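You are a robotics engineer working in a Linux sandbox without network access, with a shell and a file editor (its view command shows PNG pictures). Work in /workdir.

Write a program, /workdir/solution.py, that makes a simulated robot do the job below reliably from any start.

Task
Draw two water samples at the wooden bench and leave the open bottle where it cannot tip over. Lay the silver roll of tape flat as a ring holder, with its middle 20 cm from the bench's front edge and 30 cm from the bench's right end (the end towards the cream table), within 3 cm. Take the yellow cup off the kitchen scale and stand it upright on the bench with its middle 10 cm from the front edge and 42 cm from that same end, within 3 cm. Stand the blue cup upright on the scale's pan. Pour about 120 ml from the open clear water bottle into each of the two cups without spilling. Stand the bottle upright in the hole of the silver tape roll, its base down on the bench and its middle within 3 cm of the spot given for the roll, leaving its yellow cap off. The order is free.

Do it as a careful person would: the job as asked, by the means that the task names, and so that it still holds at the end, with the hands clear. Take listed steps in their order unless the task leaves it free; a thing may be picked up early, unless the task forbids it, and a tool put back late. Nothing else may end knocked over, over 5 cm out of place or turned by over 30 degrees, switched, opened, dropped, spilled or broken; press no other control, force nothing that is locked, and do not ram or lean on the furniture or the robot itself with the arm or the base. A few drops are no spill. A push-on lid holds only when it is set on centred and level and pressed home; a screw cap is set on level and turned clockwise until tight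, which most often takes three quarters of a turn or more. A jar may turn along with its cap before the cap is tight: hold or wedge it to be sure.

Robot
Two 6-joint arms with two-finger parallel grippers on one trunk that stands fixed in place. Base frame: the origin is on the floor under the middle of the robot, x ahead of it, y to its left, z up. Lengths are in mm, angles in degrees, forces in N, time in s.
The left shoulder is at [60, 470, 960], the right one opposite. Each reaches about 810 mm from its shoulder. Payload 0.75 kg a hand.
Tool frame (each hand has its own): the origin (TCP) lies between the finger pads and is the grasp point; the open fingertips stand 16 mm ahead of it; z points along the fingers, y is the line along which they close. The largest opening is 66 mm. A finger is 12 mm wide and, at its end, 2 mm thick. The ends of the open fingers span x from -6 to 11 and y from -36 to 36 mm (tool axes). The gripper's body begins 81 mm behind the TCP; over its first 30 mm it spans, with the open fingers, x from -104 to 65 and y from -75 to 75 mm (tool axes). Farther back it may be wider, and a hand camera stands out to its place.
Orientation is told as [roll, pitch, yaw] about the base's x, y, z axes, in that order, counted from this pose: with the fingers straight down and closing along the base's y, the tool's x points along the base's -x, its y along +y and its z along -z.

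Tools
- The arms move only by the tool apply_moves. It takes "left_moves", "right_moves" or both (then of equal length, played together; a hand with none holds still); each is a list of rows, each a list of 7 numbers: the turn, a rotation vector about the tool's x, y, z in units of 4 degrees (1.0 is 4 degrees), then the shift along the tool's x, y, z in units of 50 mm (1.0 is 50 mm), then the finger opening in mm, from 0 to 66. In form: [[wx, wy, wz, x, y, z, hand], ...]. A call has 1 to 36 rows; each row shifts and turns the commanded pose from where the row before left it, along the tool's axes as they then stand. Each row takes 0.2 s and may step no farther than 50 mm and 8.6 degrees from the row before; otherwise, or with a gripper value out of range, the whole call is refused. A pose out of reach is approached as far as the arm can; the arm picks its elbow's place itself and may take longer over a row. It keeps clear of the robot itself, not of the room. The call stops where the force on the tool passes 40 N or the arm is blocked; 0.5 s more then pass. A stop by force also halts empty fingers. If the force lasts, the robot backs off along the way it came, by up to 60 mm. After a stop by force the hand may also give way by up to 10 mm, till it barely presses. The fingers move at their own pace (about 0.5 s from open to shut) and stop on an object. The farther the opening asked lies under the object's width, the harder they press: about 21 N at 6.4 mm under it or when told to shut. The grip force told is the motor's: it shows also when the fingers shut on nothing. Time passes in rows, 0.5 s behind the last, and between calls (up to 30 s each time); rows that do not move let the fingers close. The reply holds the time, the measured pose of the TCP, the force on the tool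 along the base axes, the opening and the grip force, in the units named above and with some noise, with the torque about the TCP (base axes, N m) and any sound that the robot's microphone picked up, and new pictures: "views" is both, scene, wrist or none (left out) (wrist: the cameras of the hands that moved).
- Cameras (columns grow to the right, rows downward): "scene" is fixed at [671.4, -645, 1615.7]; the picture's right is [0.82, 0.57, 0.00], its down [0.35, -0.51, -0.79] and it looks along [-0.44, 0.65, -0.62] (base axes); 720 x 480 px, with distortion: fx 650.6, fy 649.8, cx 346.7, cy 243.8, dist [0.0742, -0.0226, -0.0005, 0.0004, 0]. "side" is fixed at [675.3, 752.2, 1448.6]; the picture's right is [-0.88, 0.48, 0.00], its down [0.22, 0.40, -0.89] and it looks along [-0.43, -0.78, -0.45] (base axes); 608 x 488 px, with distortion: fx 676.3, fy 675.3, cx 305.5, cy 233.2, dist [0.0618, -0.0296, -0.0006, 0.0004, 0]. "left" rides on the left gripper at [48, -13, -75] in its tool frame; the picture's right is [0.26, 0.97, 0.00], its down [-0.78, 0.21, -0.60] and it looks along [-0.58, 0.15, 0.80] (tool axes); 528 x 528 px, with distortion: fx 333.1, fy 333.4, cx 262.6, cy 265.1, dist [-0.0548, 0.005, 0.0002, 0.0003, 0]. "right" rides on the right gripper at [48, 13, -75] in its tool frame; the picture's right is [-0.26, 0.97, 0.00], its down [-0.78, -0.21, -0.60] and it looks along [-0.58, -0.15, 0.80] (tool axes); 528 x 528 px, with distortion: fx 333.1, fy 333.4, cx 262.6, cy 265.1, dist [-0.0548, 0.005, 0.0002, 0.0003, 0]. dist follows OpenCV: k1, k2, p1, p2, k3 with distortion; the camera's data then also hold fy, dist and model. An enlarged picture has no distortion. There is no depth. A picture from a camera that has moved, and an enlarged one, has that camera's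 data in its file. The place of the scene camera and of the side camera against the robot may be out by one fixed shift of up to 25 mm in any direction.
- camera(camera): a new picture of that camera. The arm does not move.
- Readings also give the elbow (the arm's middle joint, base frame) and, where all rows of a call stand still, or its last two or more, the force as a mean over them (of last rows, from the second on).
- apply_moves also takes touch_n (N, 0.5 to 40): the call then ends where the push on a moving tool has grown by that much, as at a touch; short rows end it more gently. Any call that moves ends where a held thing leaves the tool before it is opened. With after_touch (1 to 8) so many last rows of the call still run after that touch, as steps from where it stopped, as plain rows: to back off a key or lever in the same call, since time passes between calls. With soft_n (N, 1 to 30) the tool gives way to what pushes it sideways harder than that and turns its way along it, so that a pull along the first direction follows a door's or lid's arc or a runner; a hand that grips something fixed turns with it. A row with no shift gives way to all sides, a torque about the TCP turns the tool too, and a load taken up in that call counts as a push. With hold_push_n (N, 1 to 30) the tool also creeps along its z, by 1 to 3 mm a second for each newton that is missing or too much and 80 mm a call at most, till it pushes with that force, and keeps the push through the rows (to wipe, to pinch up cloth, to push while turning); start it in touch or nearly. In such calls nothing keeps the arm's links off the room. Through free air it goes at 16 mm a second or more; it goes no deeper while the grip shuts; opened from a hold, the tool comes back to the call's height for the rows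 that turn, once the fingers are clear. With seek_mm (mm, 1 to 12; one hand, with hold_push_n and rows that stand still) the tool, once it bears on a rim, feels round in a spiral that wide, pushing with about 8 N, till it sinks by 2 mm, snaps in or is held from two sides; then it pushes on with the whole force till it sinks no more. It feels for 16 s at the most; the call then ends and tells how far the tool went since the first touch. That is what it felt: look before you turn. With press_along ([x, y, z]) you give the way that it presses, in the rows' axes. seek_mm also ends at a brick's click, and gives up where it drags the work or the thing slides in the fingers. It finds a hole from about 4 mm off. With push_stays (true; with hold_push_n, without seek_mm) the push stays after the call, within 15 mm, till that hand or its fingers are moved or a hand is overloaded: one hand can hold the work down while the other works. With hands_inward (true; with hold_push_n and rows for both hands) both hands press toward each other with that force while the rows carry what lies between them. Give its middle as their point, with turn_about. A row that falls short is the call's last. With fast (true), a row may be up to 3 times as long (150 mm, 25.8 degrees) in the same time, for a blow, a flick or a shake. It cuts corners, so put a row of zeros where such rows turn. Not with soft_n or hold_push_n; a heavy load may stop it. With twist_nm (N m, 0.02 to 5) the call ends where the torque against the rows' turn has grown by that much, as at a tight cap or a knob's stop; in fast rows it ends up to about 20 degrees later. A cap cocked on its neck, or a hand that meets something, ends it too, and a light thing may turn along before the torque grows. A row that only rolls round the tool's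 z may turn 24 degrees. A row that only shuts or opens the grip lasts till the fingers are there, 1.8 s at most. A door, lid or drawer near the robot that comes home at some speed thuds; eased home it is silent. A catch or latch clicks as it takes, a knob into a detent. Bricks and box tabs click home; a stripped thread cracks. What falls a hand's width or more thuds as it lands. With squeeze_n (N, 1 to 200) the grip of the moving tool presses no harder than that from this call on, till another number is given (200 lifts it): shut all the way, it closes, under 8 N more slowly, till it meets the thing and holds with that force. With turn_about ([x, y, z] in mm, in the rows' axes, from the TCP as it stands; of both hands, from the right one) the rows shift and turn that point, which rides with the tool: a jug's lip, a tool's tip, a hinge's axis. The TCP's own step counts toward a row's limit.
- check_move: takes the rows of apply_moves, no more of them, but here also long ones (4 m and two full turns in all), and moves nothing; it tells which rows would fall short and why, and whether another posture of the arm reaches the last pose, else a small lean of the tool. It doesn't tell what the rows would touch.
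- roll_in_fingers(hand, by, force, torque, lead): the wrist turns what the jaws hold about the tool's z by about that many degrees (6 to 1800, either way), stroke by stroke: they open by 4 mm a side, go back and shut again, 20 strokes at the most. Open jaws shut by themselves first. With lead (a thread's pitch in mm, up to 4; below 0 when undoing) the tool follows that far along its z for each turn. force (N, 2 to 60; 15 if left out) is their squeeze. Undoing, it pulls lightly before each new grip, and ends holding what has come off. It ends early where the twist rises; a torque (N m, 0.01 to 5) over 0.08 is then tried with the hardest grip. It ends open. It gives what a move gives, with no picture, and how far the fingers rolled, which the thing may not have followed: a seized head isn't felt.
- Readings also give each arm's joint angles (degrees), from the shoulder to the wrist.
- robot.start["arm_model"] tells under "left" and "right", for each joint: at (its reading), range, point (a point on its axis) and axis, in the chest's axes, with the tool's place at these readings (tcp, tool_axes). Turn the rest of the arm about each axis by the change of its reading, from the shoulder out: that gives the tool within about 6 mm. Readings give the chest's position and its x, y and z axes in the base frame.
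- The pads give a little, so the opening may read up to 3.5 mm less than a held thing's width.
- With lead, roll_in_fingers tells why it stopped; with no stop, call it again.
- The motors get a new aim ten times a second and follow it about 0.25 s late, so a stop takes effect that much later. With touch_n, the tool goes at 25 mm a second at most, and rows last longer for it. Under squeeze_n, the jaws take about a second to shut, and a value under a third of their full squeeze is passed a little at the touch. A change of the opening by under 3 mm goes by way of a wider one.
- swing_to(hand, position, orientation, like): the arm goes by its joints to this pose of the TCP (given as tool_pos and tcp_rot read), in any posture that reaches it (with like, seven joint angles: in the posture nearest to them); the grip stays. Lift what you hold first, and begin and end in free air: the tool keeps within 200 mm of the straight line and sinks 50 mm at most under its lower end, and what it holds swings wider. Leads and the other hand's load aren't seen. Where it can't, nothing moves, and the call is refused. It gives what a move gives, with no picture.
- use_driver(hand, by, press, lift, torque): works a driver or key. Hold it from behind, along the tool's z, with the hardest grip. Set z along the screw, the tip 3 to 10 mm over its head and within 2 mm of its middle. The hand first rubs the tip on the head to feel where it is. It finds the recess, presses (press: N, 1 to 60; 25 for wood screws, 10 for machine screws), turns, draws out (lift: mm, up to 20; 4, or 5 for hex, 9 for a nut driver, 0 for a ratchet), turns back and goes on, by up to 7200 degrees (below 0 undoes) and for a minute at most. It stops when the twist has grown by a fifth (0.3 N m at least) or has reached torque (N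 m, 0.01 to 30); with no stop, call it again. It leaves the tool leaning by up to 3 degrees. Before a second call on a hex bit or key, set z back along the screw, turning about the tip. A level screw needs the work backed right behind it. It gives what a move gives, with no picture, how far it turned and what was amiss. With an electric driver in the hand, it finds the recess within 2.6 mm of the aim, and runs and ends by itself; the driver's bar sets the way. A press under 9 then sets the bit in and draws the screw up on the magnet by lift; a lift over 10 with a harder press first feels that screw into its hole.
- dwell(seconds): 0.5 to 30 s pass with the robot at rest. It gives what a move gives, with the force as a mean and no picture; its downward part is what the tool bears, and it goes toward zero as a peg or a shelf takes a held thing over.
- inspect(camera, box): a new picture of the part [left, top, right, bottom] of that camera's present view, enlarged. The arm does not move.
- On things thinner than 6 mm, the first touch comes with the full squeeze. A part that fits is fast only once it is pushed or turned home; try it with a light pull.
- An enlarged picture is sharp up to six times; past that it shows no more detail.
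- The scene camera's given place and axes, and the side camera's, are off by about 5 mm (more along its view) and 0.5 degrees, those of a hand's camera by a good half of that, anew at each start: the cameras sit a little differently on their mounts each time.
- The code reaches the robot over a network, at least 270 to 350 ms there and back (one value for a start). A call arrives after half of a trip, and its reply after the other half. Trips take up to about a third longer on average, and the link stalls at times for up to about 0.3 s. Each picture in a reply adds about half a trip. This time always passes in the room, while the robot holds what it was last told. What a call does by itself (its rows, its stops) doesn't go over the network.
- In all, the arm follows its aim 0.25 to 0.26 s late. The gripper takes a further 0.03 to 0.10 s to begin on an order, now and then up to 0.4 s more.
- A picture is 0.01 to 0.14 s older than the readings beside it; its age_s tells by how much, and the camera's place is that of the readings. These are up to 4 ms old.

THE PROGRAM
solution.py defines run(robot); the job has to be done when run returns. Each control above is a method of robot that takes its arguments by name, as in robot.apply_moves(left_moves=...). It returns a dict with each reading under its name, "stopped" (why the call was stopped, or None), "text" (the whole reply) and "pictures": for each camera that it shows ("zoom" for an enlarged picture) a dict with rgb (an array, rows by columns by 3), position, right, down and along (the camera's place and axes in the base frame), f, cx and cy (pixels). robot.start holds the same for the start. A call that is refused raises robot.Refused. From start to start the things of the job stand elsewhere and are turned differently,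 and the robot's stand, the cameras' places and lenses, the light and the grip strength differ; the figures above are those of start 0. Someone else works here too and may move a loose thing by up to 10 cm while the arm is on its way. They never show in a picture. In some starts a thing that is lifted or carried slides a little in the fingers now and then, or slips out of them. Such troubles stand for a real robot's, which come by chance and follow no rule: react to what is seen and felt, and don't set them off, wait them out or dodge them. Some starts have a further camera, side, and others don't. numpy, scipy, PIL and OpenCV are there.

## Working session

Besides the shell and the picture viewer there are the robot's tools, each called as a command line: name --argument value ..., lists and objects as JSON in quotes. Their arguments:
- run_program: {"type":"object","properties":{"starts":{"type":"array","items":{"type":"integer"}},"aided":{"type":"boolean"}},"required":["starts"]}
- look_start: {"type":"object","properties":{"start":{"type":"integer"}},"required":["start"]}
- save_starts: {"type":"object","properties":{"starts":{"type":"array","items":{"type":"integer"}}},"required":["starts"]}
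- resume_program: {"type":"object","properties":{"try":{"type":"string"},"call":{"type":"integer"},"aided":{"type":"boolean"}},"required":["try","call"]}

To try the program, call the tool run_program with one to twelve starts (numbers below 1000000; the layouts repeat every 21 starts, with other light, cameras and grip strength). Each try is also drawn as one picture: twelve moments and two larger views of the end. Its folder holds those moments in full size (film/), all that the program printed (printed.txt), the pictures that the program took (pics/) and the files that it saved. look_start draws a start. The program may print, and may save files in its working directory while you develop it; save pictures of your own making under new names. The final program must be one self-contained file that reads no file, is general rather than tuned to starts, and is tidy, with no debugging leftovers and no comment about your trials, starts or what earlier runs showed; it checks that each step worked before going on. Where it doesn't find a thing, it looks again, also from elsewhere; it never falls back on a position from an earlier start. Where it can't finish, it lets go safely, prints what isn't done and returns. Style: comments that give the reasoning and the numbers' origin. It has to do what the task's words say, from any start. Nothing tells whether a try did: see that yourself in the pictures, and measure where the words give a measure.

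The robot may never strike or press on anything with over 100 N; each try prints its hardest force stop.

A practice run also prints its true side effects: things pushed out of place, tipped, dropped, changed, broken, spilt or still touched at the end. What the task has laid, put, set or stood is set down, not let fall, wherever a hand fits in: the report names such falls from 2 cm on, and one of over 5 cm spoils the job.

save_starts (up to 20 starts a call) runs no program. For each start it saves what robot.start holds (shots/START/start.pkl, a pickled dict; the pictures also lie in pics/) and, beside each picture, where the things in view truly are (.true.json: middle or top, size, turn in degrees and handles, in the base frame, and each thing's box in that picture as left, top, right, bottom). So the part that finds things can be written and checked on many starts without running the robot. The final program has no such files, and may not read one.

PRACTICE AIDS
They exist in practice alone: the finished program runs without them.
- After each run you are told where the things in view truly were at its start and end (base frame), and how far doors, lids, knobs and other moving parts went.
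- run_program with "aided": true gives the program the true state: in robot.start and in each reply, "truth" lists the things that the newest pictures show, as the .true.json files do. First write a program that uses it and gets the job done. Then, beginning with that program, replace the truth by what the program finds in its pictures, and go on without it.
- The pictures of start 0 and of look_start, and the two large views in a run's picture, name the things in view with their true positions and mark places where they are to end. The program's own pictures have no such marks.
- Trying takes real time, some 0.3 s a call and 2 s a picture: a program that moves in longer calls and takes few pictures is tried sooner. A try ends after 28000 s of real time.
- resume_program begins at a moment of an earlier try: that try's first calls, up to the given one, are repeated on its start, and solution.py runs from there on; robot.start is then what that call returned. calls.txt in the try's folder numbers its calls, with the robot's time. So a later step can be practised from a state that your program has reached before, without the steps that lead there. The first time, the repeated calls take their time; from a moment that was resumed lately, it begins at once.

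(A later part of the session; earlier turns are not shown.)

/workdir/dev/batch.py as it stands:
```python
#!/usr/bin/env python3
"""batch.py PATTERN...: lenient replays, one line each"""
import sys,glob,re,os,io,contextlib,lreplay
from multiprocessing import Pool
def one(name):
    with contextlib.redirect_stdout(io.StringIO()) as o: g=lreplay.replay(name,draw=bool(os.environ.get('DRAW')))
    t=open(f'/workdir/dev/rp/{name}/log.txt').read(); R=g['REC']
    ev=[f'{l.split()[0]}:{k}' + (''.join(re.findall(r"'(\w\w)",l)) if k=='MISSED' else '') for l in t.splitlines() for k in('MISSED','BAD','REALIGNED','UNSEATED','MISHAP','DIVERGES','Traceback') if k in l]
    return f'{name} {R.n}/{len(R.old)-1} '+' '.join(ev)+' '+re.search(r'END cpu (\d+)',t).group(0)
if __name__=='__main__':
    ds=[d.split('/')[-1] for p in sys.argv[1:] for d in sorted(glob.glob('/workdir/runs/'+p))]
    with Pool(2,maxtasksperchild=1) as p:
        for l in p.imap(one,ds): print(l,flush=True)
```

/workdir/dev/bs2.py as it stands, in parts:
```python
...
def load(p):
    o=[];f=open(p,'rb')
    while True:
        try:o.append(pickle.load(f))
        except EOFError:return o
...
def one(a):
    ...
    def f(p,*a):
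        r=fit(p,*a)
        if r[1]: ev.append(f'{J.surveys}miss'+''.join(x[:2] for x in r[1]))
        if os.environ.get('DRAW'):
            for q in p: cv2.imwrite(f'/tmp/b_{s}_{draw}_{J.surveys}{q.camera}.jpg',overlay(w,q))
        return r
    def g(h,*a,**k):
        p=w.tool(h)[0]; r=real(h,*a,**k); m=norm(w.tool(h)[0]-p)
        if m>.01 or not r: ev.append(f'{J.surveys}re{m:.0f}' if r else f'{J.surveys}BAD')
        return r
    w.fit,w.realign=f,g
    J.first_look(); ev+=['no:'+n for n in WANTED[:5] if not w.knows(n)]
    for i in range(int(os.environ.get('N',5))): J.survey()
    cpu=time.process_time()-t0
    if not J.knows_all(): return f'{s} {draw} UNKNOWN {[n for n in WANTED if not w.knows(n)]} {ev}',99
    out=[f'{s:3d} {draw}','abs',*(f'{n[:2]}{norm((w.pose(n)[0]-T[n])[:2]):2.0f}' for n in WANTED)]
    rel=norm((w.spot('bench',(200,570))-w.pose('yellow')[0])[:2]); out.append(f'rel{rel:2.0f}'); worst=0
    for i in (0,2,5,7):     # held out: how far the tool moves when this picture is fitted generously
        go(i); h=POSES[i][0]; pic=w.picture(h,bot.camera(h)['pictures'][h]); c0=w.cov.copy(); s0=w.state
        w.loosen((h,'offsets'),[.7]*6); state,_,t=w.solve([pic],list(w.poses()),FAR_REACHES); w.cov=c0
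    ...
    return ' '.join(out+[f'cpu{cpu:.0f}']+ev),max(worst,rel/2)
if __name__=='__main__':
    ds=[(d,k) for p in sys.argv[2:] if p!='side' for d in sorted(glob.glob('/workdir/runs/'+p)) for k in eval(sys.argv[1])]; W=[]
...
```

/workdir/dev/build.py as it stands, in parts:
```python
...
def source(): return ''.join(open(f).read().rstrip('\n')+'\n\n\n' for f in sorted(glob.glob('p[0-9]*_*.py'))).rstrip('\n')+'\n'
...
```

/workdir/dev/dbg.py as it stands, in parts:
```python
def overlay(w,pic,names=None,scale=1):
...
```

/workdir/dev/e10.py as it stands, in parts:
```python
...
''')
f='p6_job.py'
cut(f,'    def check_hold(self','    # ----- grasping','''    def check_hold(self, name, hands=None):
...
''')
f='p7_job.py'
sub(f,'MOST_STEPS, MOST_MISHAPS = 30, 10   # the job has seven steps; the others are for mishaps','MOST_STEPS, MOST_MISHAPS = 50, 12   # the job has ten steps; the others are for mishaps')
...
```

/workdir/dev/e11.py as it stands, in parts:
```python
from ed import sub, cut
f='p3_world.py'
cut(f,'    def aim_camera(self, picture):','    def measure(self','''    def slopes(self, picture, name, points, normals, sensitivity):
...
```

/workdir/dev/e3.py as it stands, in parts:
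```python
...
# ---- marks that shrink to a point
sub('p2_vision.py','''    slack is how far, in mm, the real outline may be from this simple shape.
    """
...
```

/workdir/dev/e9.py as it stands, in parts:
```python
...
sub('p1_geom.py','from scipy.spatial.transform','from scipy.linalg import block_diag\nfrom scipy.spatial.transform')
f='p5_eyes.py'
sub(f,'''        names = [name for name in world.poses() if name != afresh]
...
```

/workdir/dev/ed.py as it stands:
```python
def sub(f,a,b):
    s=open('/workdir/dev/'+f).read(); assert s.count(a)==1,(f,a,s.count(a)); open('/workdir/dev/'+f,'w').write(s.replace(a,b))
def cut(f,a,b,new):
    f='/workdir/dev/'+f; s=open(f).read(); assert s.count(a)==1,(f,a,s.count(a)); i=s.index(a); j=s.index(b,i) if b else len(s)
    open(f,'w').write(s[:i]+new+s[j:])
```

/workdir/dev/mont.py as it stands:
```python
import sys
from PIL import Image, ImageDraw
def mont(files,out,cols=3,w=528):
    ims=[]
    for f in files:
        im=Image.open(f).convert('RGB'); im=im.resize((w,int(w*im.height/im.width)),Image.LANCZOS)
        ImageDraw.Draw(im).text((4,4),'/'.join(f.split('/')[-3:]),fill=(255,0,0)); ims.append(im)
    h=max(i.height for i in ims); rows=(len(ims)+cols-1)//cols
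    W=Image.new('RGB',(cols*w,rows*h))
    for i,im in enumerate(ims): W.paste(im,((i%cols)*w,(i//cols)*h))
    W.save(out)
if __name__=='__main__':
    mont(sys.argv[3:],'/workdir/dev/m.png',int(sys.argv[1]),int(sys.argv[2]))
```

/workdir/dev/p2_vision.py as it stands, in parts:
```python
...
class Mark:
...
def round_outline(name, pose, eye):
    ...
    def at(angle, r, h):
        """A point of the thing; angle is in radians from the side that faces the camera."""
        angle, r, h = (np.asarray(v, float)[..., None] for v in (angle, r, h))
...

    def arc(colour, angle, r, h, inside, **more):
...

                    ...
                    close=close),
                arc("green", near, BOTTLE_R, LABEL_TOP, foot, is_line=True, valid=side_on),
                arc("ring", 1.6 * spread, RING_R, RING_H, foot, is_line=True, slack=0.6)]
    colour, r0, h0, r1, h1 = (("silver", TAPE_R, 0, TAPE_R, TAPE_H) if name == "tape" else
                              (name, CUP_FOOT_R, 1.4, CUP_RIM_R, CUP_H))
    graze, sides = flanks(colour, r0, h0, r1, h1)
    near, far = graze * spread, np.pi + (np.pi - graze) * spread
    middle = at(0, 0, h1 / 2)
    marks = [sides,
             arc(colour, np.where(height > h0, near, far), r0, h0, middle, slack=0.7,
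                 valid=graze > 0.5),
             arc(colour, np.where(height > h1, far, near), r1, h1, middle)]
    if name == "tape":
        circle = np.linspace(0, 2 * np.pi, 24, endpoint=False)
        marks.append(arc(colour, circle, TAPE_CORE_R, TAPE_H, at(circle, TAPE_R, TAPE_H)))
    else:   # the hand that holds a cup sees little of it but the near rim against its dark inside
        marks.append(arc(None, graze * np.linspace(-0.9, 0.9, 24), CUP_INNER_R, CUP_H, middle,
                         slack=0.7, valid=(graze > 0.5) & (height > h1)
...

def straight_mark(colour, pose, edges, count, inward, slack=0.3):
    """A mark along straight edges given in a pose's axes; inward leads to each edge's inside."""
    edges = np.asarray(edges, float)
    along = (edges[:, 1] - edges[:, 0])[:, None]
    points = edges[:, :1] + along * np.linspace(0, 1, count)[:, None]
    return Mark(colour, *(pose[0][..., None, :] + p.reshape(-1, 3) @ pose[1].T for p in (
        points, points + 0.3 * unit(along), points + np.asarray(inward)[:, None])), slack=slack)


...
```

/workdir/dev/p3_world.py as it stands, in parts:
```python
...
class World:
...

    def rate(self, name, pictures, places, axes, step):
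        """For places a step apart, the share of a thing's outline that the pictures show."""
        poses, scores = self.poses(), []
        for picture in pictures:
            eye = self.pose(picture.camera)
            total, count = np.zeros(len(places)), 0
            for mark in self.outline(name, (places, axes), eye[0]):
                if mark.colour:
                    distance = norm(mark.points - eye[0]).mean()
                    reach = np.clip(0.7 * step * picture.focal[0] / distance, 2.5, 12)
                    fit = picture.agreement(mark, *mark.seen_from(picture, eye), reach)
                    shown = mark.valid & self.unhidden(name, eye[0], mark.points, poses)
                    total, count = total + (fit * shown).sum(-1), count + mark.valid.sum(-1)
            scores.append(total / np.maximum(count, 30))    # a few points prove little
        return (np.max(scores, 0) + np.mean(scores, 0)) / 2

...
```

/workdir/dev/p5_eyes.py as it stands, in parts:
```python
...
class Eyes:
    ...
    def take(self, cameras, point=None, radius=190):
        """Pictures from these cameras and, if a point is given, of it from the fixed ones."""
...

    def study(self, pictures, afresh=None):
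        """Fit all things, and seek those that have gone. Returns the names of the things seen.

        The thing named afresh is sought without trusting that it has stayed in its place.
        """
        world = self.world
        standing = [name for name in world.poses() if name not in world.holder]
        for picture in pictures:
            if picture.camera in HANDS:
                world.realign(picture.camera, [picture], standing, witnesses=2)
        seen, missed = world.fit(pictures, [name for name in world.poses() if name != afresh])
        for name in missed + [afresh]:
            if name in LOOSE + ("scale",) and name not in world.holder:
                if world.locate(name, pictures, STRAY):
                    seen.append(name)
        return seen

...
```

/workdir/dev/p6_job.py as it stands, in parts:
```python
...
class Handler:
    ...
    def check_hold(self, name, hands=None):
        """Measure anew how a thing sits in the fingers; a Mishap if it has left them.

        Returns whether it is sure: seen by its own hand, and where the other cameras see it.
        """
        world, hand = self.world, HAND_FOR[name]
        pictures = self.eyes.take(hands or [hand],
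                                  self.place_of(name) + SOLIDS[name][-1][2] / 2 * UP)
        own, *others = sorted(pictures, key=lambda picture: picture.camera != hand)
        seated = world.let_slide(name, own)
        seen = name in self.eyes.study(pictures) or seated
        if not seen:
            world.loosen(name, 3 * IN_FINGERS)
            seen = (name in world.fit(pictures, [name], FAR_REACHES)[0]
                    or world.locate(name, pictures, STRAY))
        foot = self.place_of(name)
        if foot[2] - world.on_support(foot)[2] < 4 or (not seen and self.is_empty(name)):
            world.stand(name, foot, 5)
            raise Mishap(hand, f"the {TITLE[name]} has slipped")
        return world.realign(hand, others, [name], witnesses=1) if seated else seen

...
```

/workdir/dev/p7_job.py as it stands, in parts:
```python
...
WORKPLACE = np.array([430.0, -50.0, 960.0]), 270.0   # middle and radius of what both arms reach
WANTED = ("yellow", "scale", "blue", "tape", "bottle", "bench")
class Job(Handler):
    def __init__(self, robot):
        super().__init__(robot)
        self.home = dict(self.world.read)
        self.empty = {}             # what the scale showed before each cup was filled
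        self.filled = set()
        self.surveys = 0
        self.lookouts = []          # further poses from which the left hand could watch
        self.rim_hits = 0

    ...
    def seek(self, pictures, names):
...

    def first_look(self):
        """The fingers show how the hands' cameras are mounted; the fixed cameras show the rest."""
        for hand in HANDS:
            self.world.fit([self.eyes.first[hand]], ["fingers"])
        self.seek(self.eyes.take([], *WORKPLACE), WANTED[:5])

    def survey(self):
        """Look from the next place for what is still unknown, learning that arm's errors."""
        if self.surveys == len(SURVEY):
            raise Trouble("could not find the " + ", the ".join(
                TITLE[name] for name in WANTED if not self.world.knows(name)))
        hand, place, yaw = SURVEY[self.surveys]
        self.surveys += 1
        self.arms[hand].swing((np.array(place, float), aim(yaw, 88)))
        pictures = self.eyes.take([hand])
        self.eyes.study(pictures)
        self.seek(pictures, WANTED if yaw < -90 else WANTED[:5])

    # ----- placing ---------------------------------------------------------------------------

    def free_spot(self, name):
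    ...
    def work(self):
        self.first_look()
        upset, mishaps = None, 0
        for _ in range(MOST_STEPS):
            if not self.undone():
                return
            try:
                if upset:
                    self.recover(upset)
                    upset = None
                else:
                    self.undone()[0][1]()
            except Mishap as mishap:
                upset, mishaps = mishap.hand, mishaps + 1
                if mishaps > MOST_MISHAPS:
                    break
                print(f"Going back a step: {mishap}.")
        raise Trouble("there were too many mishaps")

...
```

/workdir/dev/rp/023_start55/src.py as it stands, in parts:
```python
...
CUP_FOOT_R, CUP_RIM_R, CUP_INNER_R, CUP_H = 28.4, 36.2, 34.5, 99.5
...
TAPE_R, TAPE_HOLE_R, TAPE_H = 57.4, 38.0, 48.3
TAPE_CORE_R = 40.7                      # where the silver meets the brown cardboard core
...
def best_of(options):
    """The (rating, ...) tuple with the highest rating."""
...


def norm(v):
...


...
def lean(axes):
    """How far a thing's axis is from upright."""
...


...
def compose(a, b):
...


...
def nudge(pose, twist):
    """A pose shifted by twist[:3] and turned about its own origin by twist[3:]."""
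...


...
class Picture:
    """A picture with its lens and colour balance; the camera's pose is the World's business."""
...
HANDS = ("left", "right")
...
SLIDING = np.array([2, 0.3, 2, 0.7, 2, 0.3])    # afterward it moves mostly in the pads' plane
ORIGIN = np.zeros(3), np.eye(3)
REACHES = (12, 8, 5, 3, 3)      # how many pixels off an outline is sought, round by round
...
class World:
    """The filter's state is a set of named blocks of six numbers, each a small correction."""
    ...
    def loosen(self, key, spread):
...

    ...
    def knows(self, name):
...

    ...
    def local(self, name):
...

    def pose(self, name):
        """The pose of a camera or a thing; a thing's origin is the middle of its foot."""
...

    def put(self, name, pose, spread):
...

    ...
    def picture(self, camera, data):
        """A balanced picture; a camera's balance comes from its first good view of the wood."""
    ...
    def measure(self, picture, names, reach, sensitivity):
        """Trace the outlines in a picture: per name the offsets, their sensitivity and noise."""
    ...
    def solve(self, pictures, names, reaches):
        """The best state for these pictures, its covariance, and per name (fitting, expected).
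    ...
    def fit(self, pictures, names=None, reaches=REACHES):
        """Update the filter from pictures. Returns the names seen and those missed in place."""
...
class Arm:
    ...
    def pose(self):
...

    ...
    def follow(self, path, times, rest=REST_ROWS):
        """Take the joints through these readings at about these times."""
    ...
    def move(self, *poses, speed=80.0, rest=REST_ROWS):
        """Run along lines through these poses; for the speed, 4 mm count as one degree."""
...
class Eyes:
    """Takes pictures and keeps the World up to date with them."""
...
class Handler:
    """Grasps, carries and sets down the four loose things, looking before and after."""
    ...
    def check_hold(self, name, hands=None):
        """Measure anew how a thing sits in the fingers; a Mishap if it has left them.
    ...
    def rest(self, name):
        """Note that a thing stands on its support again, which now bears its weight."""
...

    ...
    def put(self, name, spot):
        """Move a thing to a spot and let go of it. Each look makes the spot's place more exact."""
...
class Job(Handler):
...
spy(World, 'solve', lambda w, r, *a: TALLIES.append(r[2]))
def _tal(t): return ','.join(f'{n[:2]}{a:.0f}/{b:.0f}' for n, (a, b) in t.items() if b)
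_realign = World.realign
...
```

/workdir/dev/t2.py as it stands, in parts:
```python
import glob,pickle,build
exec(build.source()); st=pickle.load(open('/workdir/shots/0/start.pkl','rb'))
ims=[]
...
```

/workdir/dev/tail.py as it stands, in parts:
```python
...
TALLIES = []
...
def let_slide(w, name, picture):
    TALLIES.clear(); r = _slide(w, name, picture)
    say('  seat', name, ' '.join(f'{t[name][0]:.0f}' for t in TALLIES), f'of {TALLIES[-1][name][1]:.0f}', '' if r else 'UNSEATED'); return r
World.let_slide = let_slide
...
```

```bash
cd /workdir/dev; export OMP_NUM_THREADS=1 OPENBLAS_NUM_THREADS=1; cat > /tmp/e.py <<'EOF'
import sys; sys.path.insert(0,'/workdir/dev')
from ed import sub, cut
sub('p5_eyes.py','''    def study(self, pictures, afresh=None):''','''    def learn_mount(self, pictures):
        """See from where a hand's own fingers are in its pictures how its camera is mounted.

        Taking each pixel at its lightest removes dark things behind them that have like edges.
        """
        merged = copy.copy(pictures[0])
        merged.rgb = np.max([picture.rgb for picture in pictures], 0)
        self.world.fit([merged], ["fingers"])

    def study(self, pictures, afresh=None):''')
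cut('p7_job.py','    def first_look(self):','    def survey(self):','')
sub('p7_job.py','''        pictures = self.eyes.take([hand])
        self.eyes.study(pictures)
''','''        pictures = self.eyes.take([hand])
        self.views[hand] += pictures
        if len(self.views[hand]) == 3:
            self.eyes.learn_mount(self.views[hand])
        self.eyes.study(pictures)
''')
sub('p7_job.py','''        self.surveys = 0
''','''        self.surveys = 0
        self.views = {hand: [self.eyes.first[hand]] for hand in HANDS}
''')
sub('p7_job.py','''        self.first_look()
''','''        self.seek(self.eyes.take([], *WORKPLACE), WANTED[:5])
''')
sub('bs2.py','J.first_look();','J.seek(J.eyes.take([], *WORKPLACE), WANTED[:5]);')
EOF
python3 /tmp/e.py; grep -n "first_look" *.py | grep -v "^solution" | head
cat > t_hold.py <<'EOF'
import sys,glob,pickle,build,os
src=build.source()
for x in filter(None,os.environ.get('SUB','').split(';;')):
    a,b=x.split('=>'); assert a in src,a; src=src.replace(a,b)
exec(src); np.set_printoptions(precision=1,suppress=True,linewidth=200)
if os.environ.get('PATCH'): exec(open(os.environ['PATCH']).read())
exec(open('dbg.py').read())
st=pickle.load(open('/workdir/shots/0/start.pkl','rb'))
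def get(f):
    n,wv,ps=pickle.load(open(f,'rb')); H=Handler(type('B',(),dict(start=st))); w=H.world; vars(w).update(wv); pics=[]
    for v in ps: p=Picture.__new__(Picture); vars(p).update(v,rgb=v['rgb'].astype('float32')); pics.append(p)
    H.eyes.take=lambda *a:pics
    return n,H,w,pics
def one(f):
    n,H,w,pics=get(f); p0=w.pose(n)[0]; l0=lean(w.pose(n)[1])
    if n=='tape' and not os.environ.get('TAPE'): return
    try: r=H.check_hold(n)
    except Mishap: r='SLIP'
    t=[w.solve([p],[n],(3,))[2].get(n,(0,0)) for p in pics]
    for p in pics: cv2.imwrite(f'/tmp/h_{f[15:-4]}_{p.camera}.jpg',overlay(w,p,[n]))
    return f'{f[15:-4]} {n[:2]} {r} '+' '.join(f'{a:.0f}/{b:.0f}' for a,b in t)+f' lean {l0:.1f}->{lean(w.pose(n)[1]):.1f} moved {w.pose(n)[0]-p0}',t
if __name__=='__main__':
    from multiprocessing import Pool
    with Pool(2) as p: R=list(filter(None,p.map(one,sorted(glob.glob('grab2/*'+(sys.argv[1:] or [''])[0]+'*.pkl')))))
    if not os.environ.get('QUIET'):
        for l,_ in R: print(l)
    print(np.sum([t for _,t in R],0))
EOF
time python3 t_hold.py
```

```text
e10.py:81:    def first_look(self):
e10.py:192:        upset''','''        self.first_look()
mock.py:37:def first_look(j):
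mock.py:39:Job.first_look=first_look
55_140 ye True 30/34 40/44 lean 0.1->4.0 moved [ -1.5 -10.8  -8.1]
55_143 ye True 35/37 42/43 lean 0.6->1.2 moved [ 1.6  1.5 -2.4]
55_167 bl True 29/40 44/44 lean 0.2->2.7 moved [-0.4 -2.6  0.5]
55_170 bl True 32/37 43/43 lean 0.6->3.3 moved [-1.8 -4.4  1.9]
400_133 ye True 40/41 39/42 lean 0.5->0.4 moved [ 0.7  1.2 -0.8]
400_136 ye True 40/41 40/42 lean 0.2->0.2 moved [0.3 0.2 0.6]
400_159 bl True 38/42 32/34 lean 0.2->3.3 moved [ 0.7 -4.5  1.4]
400_162 bl True 37/42 43/43 lean 0.5->0.8 moved [ 0.2 -1.2 -0.3]
401_128 ye True 35/38 40/40 lean 0.0->2.7 moved [-2.2 -1.7  2.7]
401_131 ye True 34/40 40/41 lean 0.2->0.6 moved [ 4.1 -1.7 -0.9]
401_153 bl True 31/35 42/43 lean 0.4->0.6 moved [ 0.9 -0.5 -0.1]
401_156 bl True 34/39 43/43 lean 0.5->0.6 moved [-0.1 -0.   1.4]
402_124 ye True 29/35 40/43 lean 0.6->3.2 moved [ 0.5 -8.5  1.2]
402_127 ye True 33/34 39/40 lean 0.2->2.7 moved [-2.3 -3.6  1.4]
402_150 bl True 35/40 43/43 lean 0.3->0.5 moved [ 3.8 -0.6 -0.4]
402_153 bl True 36/40 44/44 lean 0.3->0.4 moved [-0.3 -0.8 -0.3]
403_128 ye True 37/38 43/43 lean 0.3->0.9 moved [-1.7 -2.4 -1.3]
403_131 ye True 37/38 43/43 lean 0.4->1.2 moved [ 2.4 -3.3  1.1]
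403_156 bl True 41/43 43/43 lean 0.1->3.6 moved [-8.5 -5.6  2. ]
403_159 bl True 40/43 42/43 lean 0.7->0.8 moved [-1.1  0.1  1.2]
404_129 ye True 38/38 22/24 lean 0.3->0.7 moved [ 3.  -1.6  0.4]
404_132 ye True 40/42 32/34 lean 0.8->5.4 moved [ 7.6 -3.3 -1.3]
404_155 bl True 34/38 20/20 lean 0.3->5.7 moved [-2.3 -9.3  4.4]
404_158 bl True 33/36 21/21 lean 0.5->0.6 moved [ 0.8  1.  -0.3]
405_130 ye True 45/46 18/21 lean 0.0->0.9 moved [-1.5 -0.8  0.8]
405_133 ye True 45/46 24/24 lean 0.3->0.4 moved [0.6 0.2 1.2]
405_156 bl True 38/41 14/14 lean 0.3->1.6 moved [-3.9 -2.6  0.5]
405_159 bl True 41/45 19/19 lean 0.7->1.4 moved [ 1.5 -0.7  2.6]
406_126 ye True 30/35 34/38 lean 0.7->3.9 moved [ 5.2 -7.1  0.4]
406_129 ye True 30/33 34/35 lean 0.1->0.3 moved [ 1.3 -0.1 -0.6]
406_150 bl True 21/25 2/3 lean 0.5->3.6 moved [-6.3  0.7  2.8]
406_153 bl True 19/23 3/5 lean 0.4->1.6 moved [ 2.8 -0.4 -0.4]
407_127 ye True 44/44 24/25 lean 0.8->1.8 moved [ 4.5 -2.8  0.9]
407_130 ye True 43/44 28/28 lean 0.7->1.0 moved [ 0.8 -1.3 -0.5]
407_152 bl True 47/48 16/16 lean 0.3->0.5 moved [ 1.5 -0.8  0.3]
407_155 bl True 46/48 23/23 lean 0.6->0.7 moved [ 0.7  0.6 -0.1]
408_124 ye True 27/35 9/21 lean 0.7->9.9 moved [-8.9  5.4 -1.9]
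408_127 ye True 24/33 20/24 lean 0.1->3.4 moved [ 7.2 -8.3 10.8]
408_154 bl True 35/38 15/15 lean 0.2->0.7 moved [ 1.9 -2.6 -0.3]
408_157 bl True 33/38 18/18 lean 0.8->1.1 moved [ 0.4 -0.3  0.9]
[[1416. 1553.]
 [1221. 1272.]]
real	1m11.270s
user	2m10.895s
sys	0m1.963s
```

```bash
cd /workdir/dev; export OMP_NUM_THREADS=1 OPENBLAS_NUM_THREADS=1; sed -n 30,42p mock.py; cat > /tmp/d2.py <<'EOF'
import sys,os; sys.path.insert(0,'/workdir/dev'); os.chdir('/workdir/dev')
from t_hold import *
n,H,w,pics=get('grab2/024_start408_124.pkl')
cv2.imwrite('/tmp/a0.jpg',overlay(w,pics[0],[n]));cv2.imwrite('/tmp/a1.jpg',overlay(w,pics[1],[n]))
w.loosen(n,SLIDING); s0=w.state
for reaches in ((12,),(12,8),(12,8,5),REACHES):
    for P in (pics[:1],pics):
        s,c,t=w.solve(P,[n],reaches); print(reaches,len(P),s[w.slot[n]],t)
w.state=s; cv2.imwrite('/tmp/a2.jpg',overlay(w,pics[0],[n]));cv2.imwrite('/tmp/a3.jpg',overlay(w,pics[1],[n])); w.state=s0
for p in w.measure(pics[0],[n],12,functools.cache(w.sensitivity)): print(p[1],p[3],p[5])
EOF
python3 /tmp/d2.py; python3 mont.py 4 400 /tmp/a[0-3].jpg
```

```text
    def dwell(s,seconds): s.t+=seconds; return s.reply()
import types
Eyes.take=lambda s,c,*a,**k:[types.SimpleNamespace(camera=x) for x in c]
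Eyes.study=lambda s,*a,**k:list(s.world.poses())
World.fit=lambda s,*a,**k:(list(s.poses()),[])
World.let_slide=lambda *a:True
World.picture=lambda s,c,d:None
def first_look(j):
    for n in WANTED: j.world.put(n,(T[n].astype(float),np.eye(3)),np.zeros(6))
Job.first_look=first_look
World.realign=lambda *a,**k:True
def weigh(j):
    j.most=max(getattr(j,'most',77.5),lean(j.world.pose('bottle')[1])); return int(45+20*(j.most-77.5))
(12,) 1 [-0.6  2.8  5.3  2.3  8.5 -2.2] {'yellow': array([14., 33.])}
(12,) 2 [-3.9  3.5  8.9  1.5  5.8 -2.7] {'yellow': array([25., 54.])}
(12, 8) 1 [ 1.3  3.6  5.7  2.6  8.6 -3.4] {'yellow': array([13., 33.])}
(12, 8) 2 [-2.1  3.4  9.4  1.5  6.5 -3.1] {'yellow': array([29., 58.])}
(12, 8, 5) 1 [ 1.6  3.6  6.1  2.8  8.3 -3.5] {'yellow': array([26., 34.])}
(12, 8, 5) 2 [-1.5  3.9 10.   2.1  6.1 -3.5] {'yellow': array([38., 58.])}
(12, 8, 5, 3, 3) 1 [ 1.3  3.3  6.6  2.7  8.1 -3.3] {'yellow': array([25., 34.])}
(12, 8, 5, 3, 3) 2 [-1.5  3.8 10.   2.   6.6 -3.3] {'yellow': array([39., 59.])}
[-2.2 -0.3  1.4 -2.9 -0.9  1.4  4.1  2.1] [0.6 0.6 0.6 0.7 0.7 0.7 0.8 0.8] 8
[ -4.2  -6.6 -11.1  -8.6   6.1   4.    6.9] [0.7 0.6 0.6 0.6 0.7 0.7 0.8] 7
[-2.  -1.4  0.1 -1.1 -2.3 -1.4 -0.5  0.   1.   1.6  2.4  3.5  4.4  5.2  6.2  7.2  8.3  9.3] [1.1 1.1 1.2 1.2 1.3 1.3 1.4 1.4 1.5 1.5 1.6 1.6 1.7 1.7 1.7 1.8 1.8 1.8] 18
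```

View /workdir/dev/m.png

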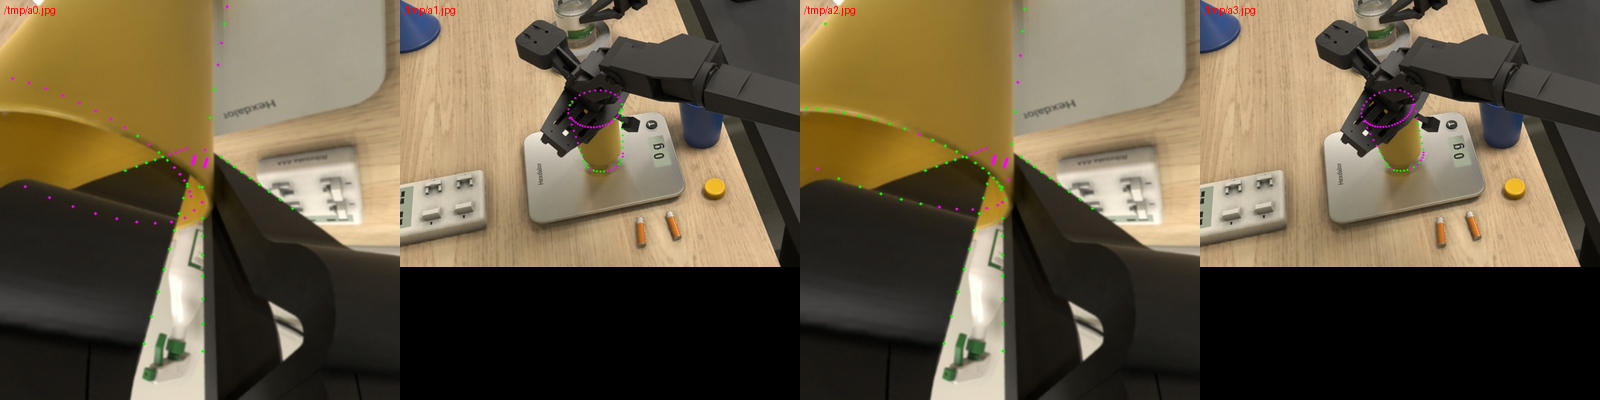

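```bash
cd /workdir/dev; export OMP_NUM_THREADS=1 OPENBLAS_NUM_THREADS=1; cp p2_vision.py /tmp/p2_before.py; cat > /tmp/e.py <<'EOF'
import sys; sys.path.insert(0,'/workdir/dev')
from ed import sub, cut
cut('p2_vision.py','''    marks = [sides,
             arc(colour, np.where(height > h0''','def straight_mark','''    # The hand that holds a cup sees its near rim against the dark inside; a finger hides the rest.
    held = (name != "tape") & (height > h1) & (np.hypot(norm(away), height - h1) < 110)
    marks = [sides,
             arc(colour, np.where(height > h0, near, far), r0, h0, middle, slack=0.7,
                 valid=graze > 0.5),
             arc(colour, np.where(height > h1, far, near), r1, h1, middle, valid=~held)]
    if name == "tape":
        circle = np.linspace(0, 2 * np.pi, 24, endpoint=False)
        return marks + [arc(colour, circle, TAPE_CORE_R, TAPE_H, at(circle, TAPE_R, TAPE_H))]
    return marks + [arc(None, graze * np.linspace(-0.9, 0.9, 24), CUP_INNER_R, CUP_H, middle,
                        slack=0.7, valid=held & (graze > 0.5))]


''')
sub('mock.py','''def first_look(j):
    for n in WANTED: j.world.put(n,(T[n].astype(float),np.eye(3)),np.zeros(6))
Job.first_look=first_look''','''def seek(j,*a):
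    for n in WANTED:
        if not j.world.knows(n): j.world.put(n,(T[n].astype(float),np.eye(3)),np.zeros(6))
Job.seek=seek; Eyes.learn_mount=lambda *a:None''')
EOF
python3 /tmp/e.py; time python3 t_hold.py
```

```text
55_140 ye True 31/31 42/44 lean 0.1->3.8 moved [-0.6 -9.2 -9.6]
55_143 ye True 31/31 43/43 lean 0.6->1.0 moved [ 1.3  0.9 -1.5]
55_167 bl True 29/35 41/44 lean 0.2->2.0 moved [ 0.5 -1.4 -0.1]
55_170 bl True 30/33 43/43 lean 0.6->3.2 moved [-1.7 -4.3  1.8]
400_133 ye True 37/38 40/42 lean 0.5->0.4 moved [ 0.6  1.1 -0.8]
400_136 ye True 38/38 41/42 lean 0.2->0.3 moved [0.3 0.1 0.8]
400_159 bl True 33/38 32/34 lean 0.2->3.2 moved [ 0.6 -4.4  1.2]
400_162 bl True 31/37 43/43 lean 0.5->0.8 moved [ 0.2 -1.1 -0.3]
401_128 ye True 25/25 40/40 lean 0.0->3.0 moved [-2.  -2.1  2.6]
401_131 ye True 26/26 40/42 lean 0.2->1.5 moved [ 4.1 -2.8 -0.2]
401_153 bl True 25/30 42/43 lean 0.4->0.5 moved [ 0.9 -0.5 -0. ]
401_156 bl True 29/35 43/43 lean 0.5->0.5 moved [-0.2 -0.   1.4]
402_124 ye True 25/30 39/43 lean 0.6->3.2 moved [ 0.5 -8.5  1.2]
402_127 ye True 28/29 39/40 lean 0.2->2.7 moved [-2.2 -3.6  1.5]
402_150 bl True 32/37 43/43 lean 0.3->0.6 moved [ 3.8 -0.5 -0.4]
402_153 bl True 34/36 44/44 lean 0.3->0.3 moved [-0.4 -0.9 -0.2]
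403_128 ye True 33/33 43/43 lean 0.3->0.8 moved [-1.5 -2.1 -1.6]
403_131 ye True 32/33 40/43 lean 0.4->1.3 moved [ 2.5 -3.4  1.1]
403_156 bl True 37/39 43/43 lean 0.1->3.7 moved [-8.6 -5.4  1.3]
403_159 bl True 35/38 42/43 lean 0.7->0.8 moved [-1.2  0.   1.3]
404_129 ye True 32/33 22/24 lean 0.3->0.8 moved [ 3.  -0.9  1.8]
404_132 ye True 37/39 32/34 lean 0.8->5.5 moved [ 7.6 -3.2 -1.1]
404_155 bl True 28/34 14/21 lean 0.3->2.6 moved [ 0.4 -3.7  1.6]
404_158 bl True 31/33 21/21 lean 0.5->0.5 moved [ 0.7  0.8 -0.6]
405_130 ye True 38/38 18/21 lean 0.0->1.3 moved [-1.2 -0.5  1.8]
405_133 ye True 38/38 24/24 lean 0.3->0.5 moved [0.6 0.1 1.1]
405_156 bl True 33/37 8/14 lean 0.3->2.6 moved [-2.7  3.1 -3. ]
405_159 bl True 34/38 19/19 lean 0.7->1.6 moved [ 1.6 -0.7  2.8]
406_126 ye True 25/27 34/38 lean 0.7->4.0 moved [ 5.2 -7.   0.6]
406_129 ye True 26/27 35/35 lean 0.1->0.3 moved [ 1.3 -0.2 -0.9]
406_150 bl True 18/22 2/3 lean 0.5->3.8 moved [-6.5  0.5  2.2]
406_153 bl True 17/23 1/5 lean 0.4->0.8 moved [ 1.6 -0.7 -1. ]
407_127 ye True 40/40 24/25 lean 0.8->1.8 moved [ 4.6 -2.8  0.9]
407_130 ye True 38/40 28/28 lean 0.7->1.0 moved [ 0.9 -1.2 -0.3]
407_152 bl True 45/46 16/16 lean 0.3->0.4 moved [ 1.5 -0.8  0.4]
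407_155 bl True 44/46 23/23 lean 0.6->0.7 moved [0.7 0.8 0.2]
408_124 ye True 24/27 10/21 lean 0.7->4.4 moved [ 0.8 -1.8  1.5]
408_127 ye True 29/29 24/24 lean 0.1->9.3 moved [  7.  -14.3   7.7]
408_154 bl True 32/34 15/15 lean 0.2->0.8 moved [ 2.  -2.8  0.4]
408_157 bl True 32/35 17/17 lean 0.8->1.2 moved [ 0.4 -0.4  1. ]
[[1262. 1358.]
 [1210. 1273.]]
real	1m9.070s
user	2m0.331s
sys	0m1.779s
```

```bash
cd /workdir/dev; export OMP_NUM_THREADS=1 OPENBLAS_NUM_THREADS=1; cat > /tmp/patchB.py <<'EOF'
def let_slide(self, name, picture):
    start, down = self.anchor[name], -self.local(name)[1][:, 2]
    moves = [np.r_[slide * down, 0, 0, 0] for slide in (0, -7, 7, 14, 21)]
    moves += [by * np.eye(6)[freedom] for freedom in (2, 4) for by in (-7, 7)]
    def seat(move):
        self.anchor[name] = compose(nudge(ORIGIN, move), start)
        state, _, tally = self.solve([picture], [name], (12, 6, 3, 3))
        return tally[name][0] - 2 * move.any() - norm(move) / 7, self.anchor[name], state, tally[name]
    self.loosen(name, SLIDING)
    _, self.anchor[name], state, (fitting, expected) = best_of(map(seat, moves))
    ok = fitting >= max(16, expected / 2)
    if ok and os.environ.get('KEEP'): self.state[self.slot[name]] = state[self.slot[name]]
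    return ok
World.let_slide=let_slide
EOF
PATCH=/tmp/patchB.py python3 t_hold.py > /tmp/B.txt; KEEP=1 PATCH=/tmp/patchB.py python3 t_hold.py > /tmp/C.txt; paste <(cut -c1-75 /tmp/B.txt) <(cut -d' ' -f4- /tmp/C.txt) | grep -E "^(55_1[46]|404_155|405_156|406_15|408_12|403_156|402_124| *\[)"
```

```text
55_140 ye True 31/31 42/44 lean 0.1->3.7 moved [-0.5 -9.2 -9.7]	31/31 42/44 lean 0.1->3.8 moved [-0.5 -9.1 -9.8]
55_143 ye True 31/31 43/43 lean 0.6->0.9 moved [ 1.2  0.8 -1.4]	31/31 43/43 lean 0.6->1.0 moved [ 1.2  0.8 -1.5]
55_167 bl True 31/34 44/44 lean 0.2->5.0 moved [-3.  -5.8  2.1]	29/33 44/44 lean 0.2->5.1 moved [-3.  -5.8  2. ]
402_124 ye True 29/29 41/43 lean 0.6->6.0 moved [ -1.8 -11.4   2.5]	30/30 41/43 lean 0.6->6.1 moved [ -2.  -11.4   2.6]
403_156 bl True 31/40 43/43 lean 0.1->2.0 moved [-6.8 -3.7  0.4]	34/39 43/43 lean 0.1->3.7 moved [-8.6 -5.5  1.3]
404_155 bl True 29/35 13/21 lean 0.3->2.2 moved [ 0.2 -4.6  0.6]	30/34 20/20 lean 0.3->5.7 moved [-2.4 -9.3  3.9]
405_156 bl True 32/35 14/14 lean 0.3->1.8 moved [-3.8 -2.6  0.8]	31/34 14/14 lean 0.3->1.7 moved [-3.8 -2.6  0.6]
406_150 bl True 21/22 2/3 lean 0.5->3.7 moved [-6.4  0.5  2.1]	19/23 2/3 lean 0.5->4.0 moved [-6.4  0.3  1.9]
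406_153 bl True 17/23 3/5 lean 0.4->0.8 moved [ 1.7 -0.6 -0.9]	17/23 2/5 lean 0.4->0.7 moved [ 1.6 -0.7 -1.2]
408_124 ye True 24/28 10/21 lean 0.7->3.9 moved [ 1.2 -2.7  1.3]	24/27 11/21 lean 0.7->4.9 moved [ 0.3 -1.8  1.1]
408_127 ye True 29/29 24/24 lean 0.1->9.2 moved [  7.1 -14.2   7.6]	29/29 24/24 lean 0.1->9.4 moved [  7.  -14.5   7.6]
[[1276. 1365.]	
 [1226. 1278.]]	
```

```bash
cd /workdir/dev; export OMP_NUM_THREADS=1 OPENBLAS_NUM_THREADS=1; tail -2 /tmp/C.txt; cat > /tmp/e.py <<'EOF'
import sys; sys.path.insert(0,'/workdir/dev')
from ed import sub, cut
cut('p3_world.py','    def let_slide(self','    def rate(self','''    def let_slide(self, name, picture):
        """Seek a held thing anew in its own hand's picture, which the arm's errors don't affect.

        It may have slid along its axis, deeper between the pads, or pivoted about them. The fit
        starts from each of these; the further one is from the old seat, the better it must fit.
        The seat stays uncertain, for a fit to all cameras to follow. Returns whether it was found.
        """
        start, down = self.anchor[name], -self.local(name)[1][:, 2]
        moves = [np.r_[slide * down, 0, 0, 0] for slide in (0, -7, 7, 14, 21)]
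        moves += [by * np.eye(6)[freedom] for freedom in (2, 4) for by in (-7, 7)]

        def seat(move):
            self.anchor[name] = compose(nudge(ORIGIN, move), start)
            state, _, tally = self.solve([picture], [name], (12, 6, 3, 3))
            rating = tally[name][0] - 2 * move.any() - norm(move) / 7
            return rating, self.anchor[name], state[self.slot[name]], tally[name]

        self.loosen(name, SLIDING)
        _, self.anchor[name], block, (fitting, expected) = best_of(map(seat, moves))
        found = fitting >= max(16, expected / 2)
        if found:
            self.state[self.slot[name]] = block
        return found

''')
sub('p6_job.py','''        seen = name in self.eyes.study(pictures) or seated
''','''        seen = name in self.eyes.study(pictures) or name in world.fit([own], [name])[0]
''')
sub('tail.py',"""f'of {TALLIES[-1][name][1]:.0f}'""","""f'of {TALLIES[0][name][1]:.0f}'""")
EOF
python3 /tmp/e.py; ./mk.sh 0 2; time python3 batch.py "024_start40[3-8]" "023_start55" "023_start66"; for s in 403 405; do paste <(grep -E "check right \[[^]]*(left|scene)" ../runs/024_start$s/log.txt | cut -c1-100) <(grep -E "check right \[[^]]*(left|scene)" rp/024_start$s/log.txt | cut -c1-100); tail -3 rp/024_start$s/log.txt | cut -c1-220;  done
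```

```text
[[1276. 1361.]
 [1230. 1274.]]
0 [ 298. -450.]  Sr Sl Sl Sr Sr |tape -1,88,43 |pour Sr Sr |holster |yellow 1,66,-39 |blue 1,66,-54 |pour |holster |withdraw Sr Sr {} 231s 97c
1 [ 298. -450.]  Sr Sl Sl Sr Sr |tape -1,88,44 |pour Sr Sr |holster |yellow 1,66,-39 |blue 1,66,-54 |pour |holster |withdraw Sr Sr {} 231s 97c
024_start403 231/231 5:MISSEDbo 7:MISSEDta 19:MISHAP 34:MISHAP 71:MISSEDta END cpu 108
024_start404 238/238 27:UNSEATED 30:UNSEATED 158:MISSEDbo END cpu 101
024_start405 243/243 122:MISSEDbo 159:MISSEDbo END cpu 101
024_start406 164/236 25:UNSEATED 28:UNSEATED 164:DIVERGES END cpu 69
024_start407 239/239 25:UNSEATED 28:UNSEATED END cpu 102
024_start408 231/231 5:MISSEDta 26:UNSEATED 29:UNSEATED 140:MISHAP 157:MISSEDbo END cpu 104
023_start55 245/245 25:UNSEATED END cpu 98
023_start66 240/240 19:MISHAP 31:UNSEATED 34:UNSEATED END cpu 100
 31    90s   check right [scene] ta47/47  	 31    90s   check right [scene] ta48/48  
 67   171s   check right [scene] bo17/19  	 67   171s   check right [scene] bo16/18  
 71   178s   check right [left,scene] bo37/54  	 71   178s   check right [left,scene] bo39/57  
 75   191s   check right [left,scene] bo40/44  	 75   191s   check right [left,scene] bo40/44  
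107   246s   check right [left,scene] bo62/68  	107   246s   check right [left,scene] bo61/67  
113   257s   check right [left,scene] bo60/68  	113   257s   check right [left,scene] bo59/68  
175   395s   check right [scene] bo18/21  	175   395s   check right [scene] bo18/21  
179   404s   check right [left,scene] bo40/45  	179   404s   check right [left,scene] bo40/45  
183   417s   check right [left,scene] bo52/56  	183   417s   check right [left,scene] bo52/57  
215   472s   check right [left,scene] bo55/71  	215   472s   check right [left,scene] bo55/71  
219   480s   check right [left,scene] bo59/72  	219   480s   check right [left,scene] bo59/73  
231   517s END cpu 108 tape[ 454.8 -191.2  900. ] yellow[348.5 -71.9 900. ] blue[466.7  75.8 918. ] bottle[ 456.6 -192.1  900. ] scale[449.6  76.4 900. ] bench[ 255.1 -493.8  900. ]
231   517s left mount [-1.2 -1.4  0.7 -0.1 -0.  -0.4] off [ 0.9  0.  -0.1 -3.6  0.7  1.3] give [ 0.   0.1 -0.  -0.  -0.3  0. ] base [-0.4  0.6 -0.7 -0.   0.2 -0. ]
231   517s right mount [ 5.3 -3.5 -3.2 -0.1  0.3 -0.1] off [ 0.2 -0.1  0.4  2.  -2.9 -2. ] give [ 0.  -0.1  0.3  0.6  0.1  0. ] base [-1.2  0.2  3.5 -0.   0.   0. ]
 26    77s   check right [scene] ta39/53  	 26    77s   check right [scene] ta42/55  
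 29    85s   check right [scene] ta30/37  	 29    85s   check right [scene] ta30/37  
 66   167s   check right [scene] bo22/52 -> bo41/55  REALIGNED [  0.5  -4.  -18.9]	 66   167s   check right [scene] bo42/55  
 70   174s   check right [left,scene] bo74/93  	 70   174s   check right [left,scene] bo72/91  
 75   186s   check right [left,scene] bo43/44  	 75   186s   check right [left,scene] bo44/45  
108   240s   check right [left,scene] bo93/108  	108   240s   check right [left,scene] bo93/108  
113   250s   check right [left,scene] bo83/104  	113   250s   check right [left,scene] bo82/104  
176   393s   check right [scene] bo43/53  	176   393s   check right [scene] bo43/53  
180   402s   check right [left,scene] bo74/95  	180   402s   check right [left,scene] bo75/96  
184   413s   check right [left,scene] bo42/50  	184   413s   check right [left,scene] bo42/50  
221   473s   check right [left,scene] bo86/106  	221   473s   check right [left,scene] bo85/106  
227   484s   check right [left,scene] bo81/104  	227   484s   check right [left,scene] bo81/104  
243   532s END cpu 101 tape[ 498.1 -198.3  900. ] yellow[399.8 -78.9 900. ] blue[517.3  70.3 918. ] bottle[ 493.2 -201.2  900. ] scale[500.  75. 900.] bench[ 299.9 -495.5  900. ]
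243   532s left mount [ 4.5  1.1 -3.7 -0.1  0.  -0.1] off [ 0.9  0.3 -0.1 -4.   1.1 -1. ] give [ 0.   0.1 -0.1  0.  -0.1 -0. ] base [ 0.3  0.6 -0.6  0.  -0.1 -0. ]
243   532s right mount [ 4.5  1.2 -6.  -0.3  0.5 -0.2] off [-1.4 -0.2  0.1  4.9 -0.7 -1.1] give [ 0.  -0.1  0.2  0.1  0.7  0. ] base [ 0.2 -1.2  1.7  0.2  0.1 -0. ]
real	7m28.228s
user	12m59.955s
sys	0m7.589s
```

```bash
cd /workdir/dev; export OMP_NUM_THREADS=1 OPENBLAS_NUM_THREADS=1; awk '$1>=146 && $1<=166' rp/024_start406/log.txt | cut -c1-190; echo; awk '$1>=154 && $1<=168' ../runs/024_start406/log.txt | cut -c1-190; python3 mont.py 3 520 ../runs/024_start403/ov/00[57]_left.jpg ../runs/024_start408/ov/005_left.jpg ../runs/024_start406/ov/15[03]_left.jpg ../runs/024_start406/ov/152_scene.jpg
```

```text
150   339s   check left [left] ta12/24,bl2/10,bo3/3,sc43/43,be0/2  
150   339s   fit [left,scene] seen tape,bottle,scale  
150   339s   search blue 0.09 [312.9 -14.2 900. ]
153   349s   check left [left] ta0/8,sc5/7  
153   349s   fit [left,scene] seen tape,yellow  
153   349s   search blue 0.01 [472.8 105.8 918. ]
162   369s   check left [left] ta14/18,sc4/7  
162   369s   fit [left,scene] seen tape,yellow,bottle  
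162   369s   search blue 0.02 [470.4 105.8 918. ]
164   376s REPLAY DIVERGES inspect camera
164   376s END cpu 69 tape[ 505.4 -200.7  900. ] yellow[408.1 -78.5 900. ] blue[337.9  35.8 900. ] bottle[ 504.4 -202.4  900. ] scale[502.1  70.8 900. ] bench[ 305.2 -499.1  900. ]
164   376s left mount [-4.6  2.1  9.1 -0.2  0.   0.1] off [-1.4 -0.4  0.5  2.3  0.5 -0.4] give [ 0.   0.2 -0.2  0.  -0.5  0. ] base [ 1.2 -1.1  0.6  0.  -0.   0. ]
164   376s right mount [ 1.8  0.2  1.2  0.1  0.2 -0.1] off [ 1.1  0.1  0.  -2.4 -1.9  1.5] give [ 0.  -0.1  0.2  0.3  0.8 -0. ] base [-0.3  0.5  2.  -0.  -0.   0. ]

154   355s   move left [ 546.   93. 1026.]y-42d58 err[-1.  -0.3 -0.8] 0.2deg q[39 32 56  1 59 -4] F25
154   355s >> lower blue [519.8  71.3 918. ]
155   357s   move left [ 546.   93. 1013.]y-42d58 err[-2.9 -0.5 -2.9] 0.2deg q[39 32 58  1 57 -4] F22
156   359s   move left [ 546.   93. 1008.]y-42d58 err[-2.3 -0.4 -2.8] 0.6deg q[38 32 60  1 55 -5] F27
157   361s   move left [ 546.   92. 1008.]y-42d57 err[-1.5  0.1 -3.4] 0.4deg q[38 31 60  1 55 -5] F24
157   361s >> release left
158   363s   grip left 36.0 -> 35.8
159   366s   move left [ 525.  112. 1095.]y-42d57 err[-2.8  1.  -4.1] 0.7deg q[38 26 53  1 67 -4] F27
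160   369s   grip left 66.0 -> 65.9
162   369s   check left [left] ta15/18,bl16/18,sc4/4  
162   369s   fit [left,scene] seen tape,yellow,bottle  
162   369s   search blue 0.30 [525.5  63.  918. ]
162   369s   fit [left,scene] seen blue blue=[525.1  64.6 918. ] 
162   369s >> pour blue
162   369s   plan_pour -> 29.00
163   376s   move left [ 403.  135. 1092.]y-46d70 err[-1.8  0.5 -1.5] 0.6deg q[46 10 72 -2 76 -2] F19
165   376s   check left [left] ta20/25,ye22/22,bl40/40,sc51/52,be3/3  
165   376s   fit [left,scene] seen tape,yellow,bottle,scale  bottle@[103.6  -3.8   4.8] foot[ 505.1 -204.2  901. ] lean1.3
165   376s   search blue 0.61 [525.   64.7 918. ]
165   376s   fit [left,scene] seen blue blue=[525.1  64.5 918. ] 
166   376s   fit [left] seen scale scale=[501.9  71.1 900. ] 
166   376s   weigh -> 45
167   384s   move right [ 502. -201. 1063.]y30d3 err[2.9 1.3 0.1] 0.2deg q[ 31   4 124   5 -34  -4] F15
```

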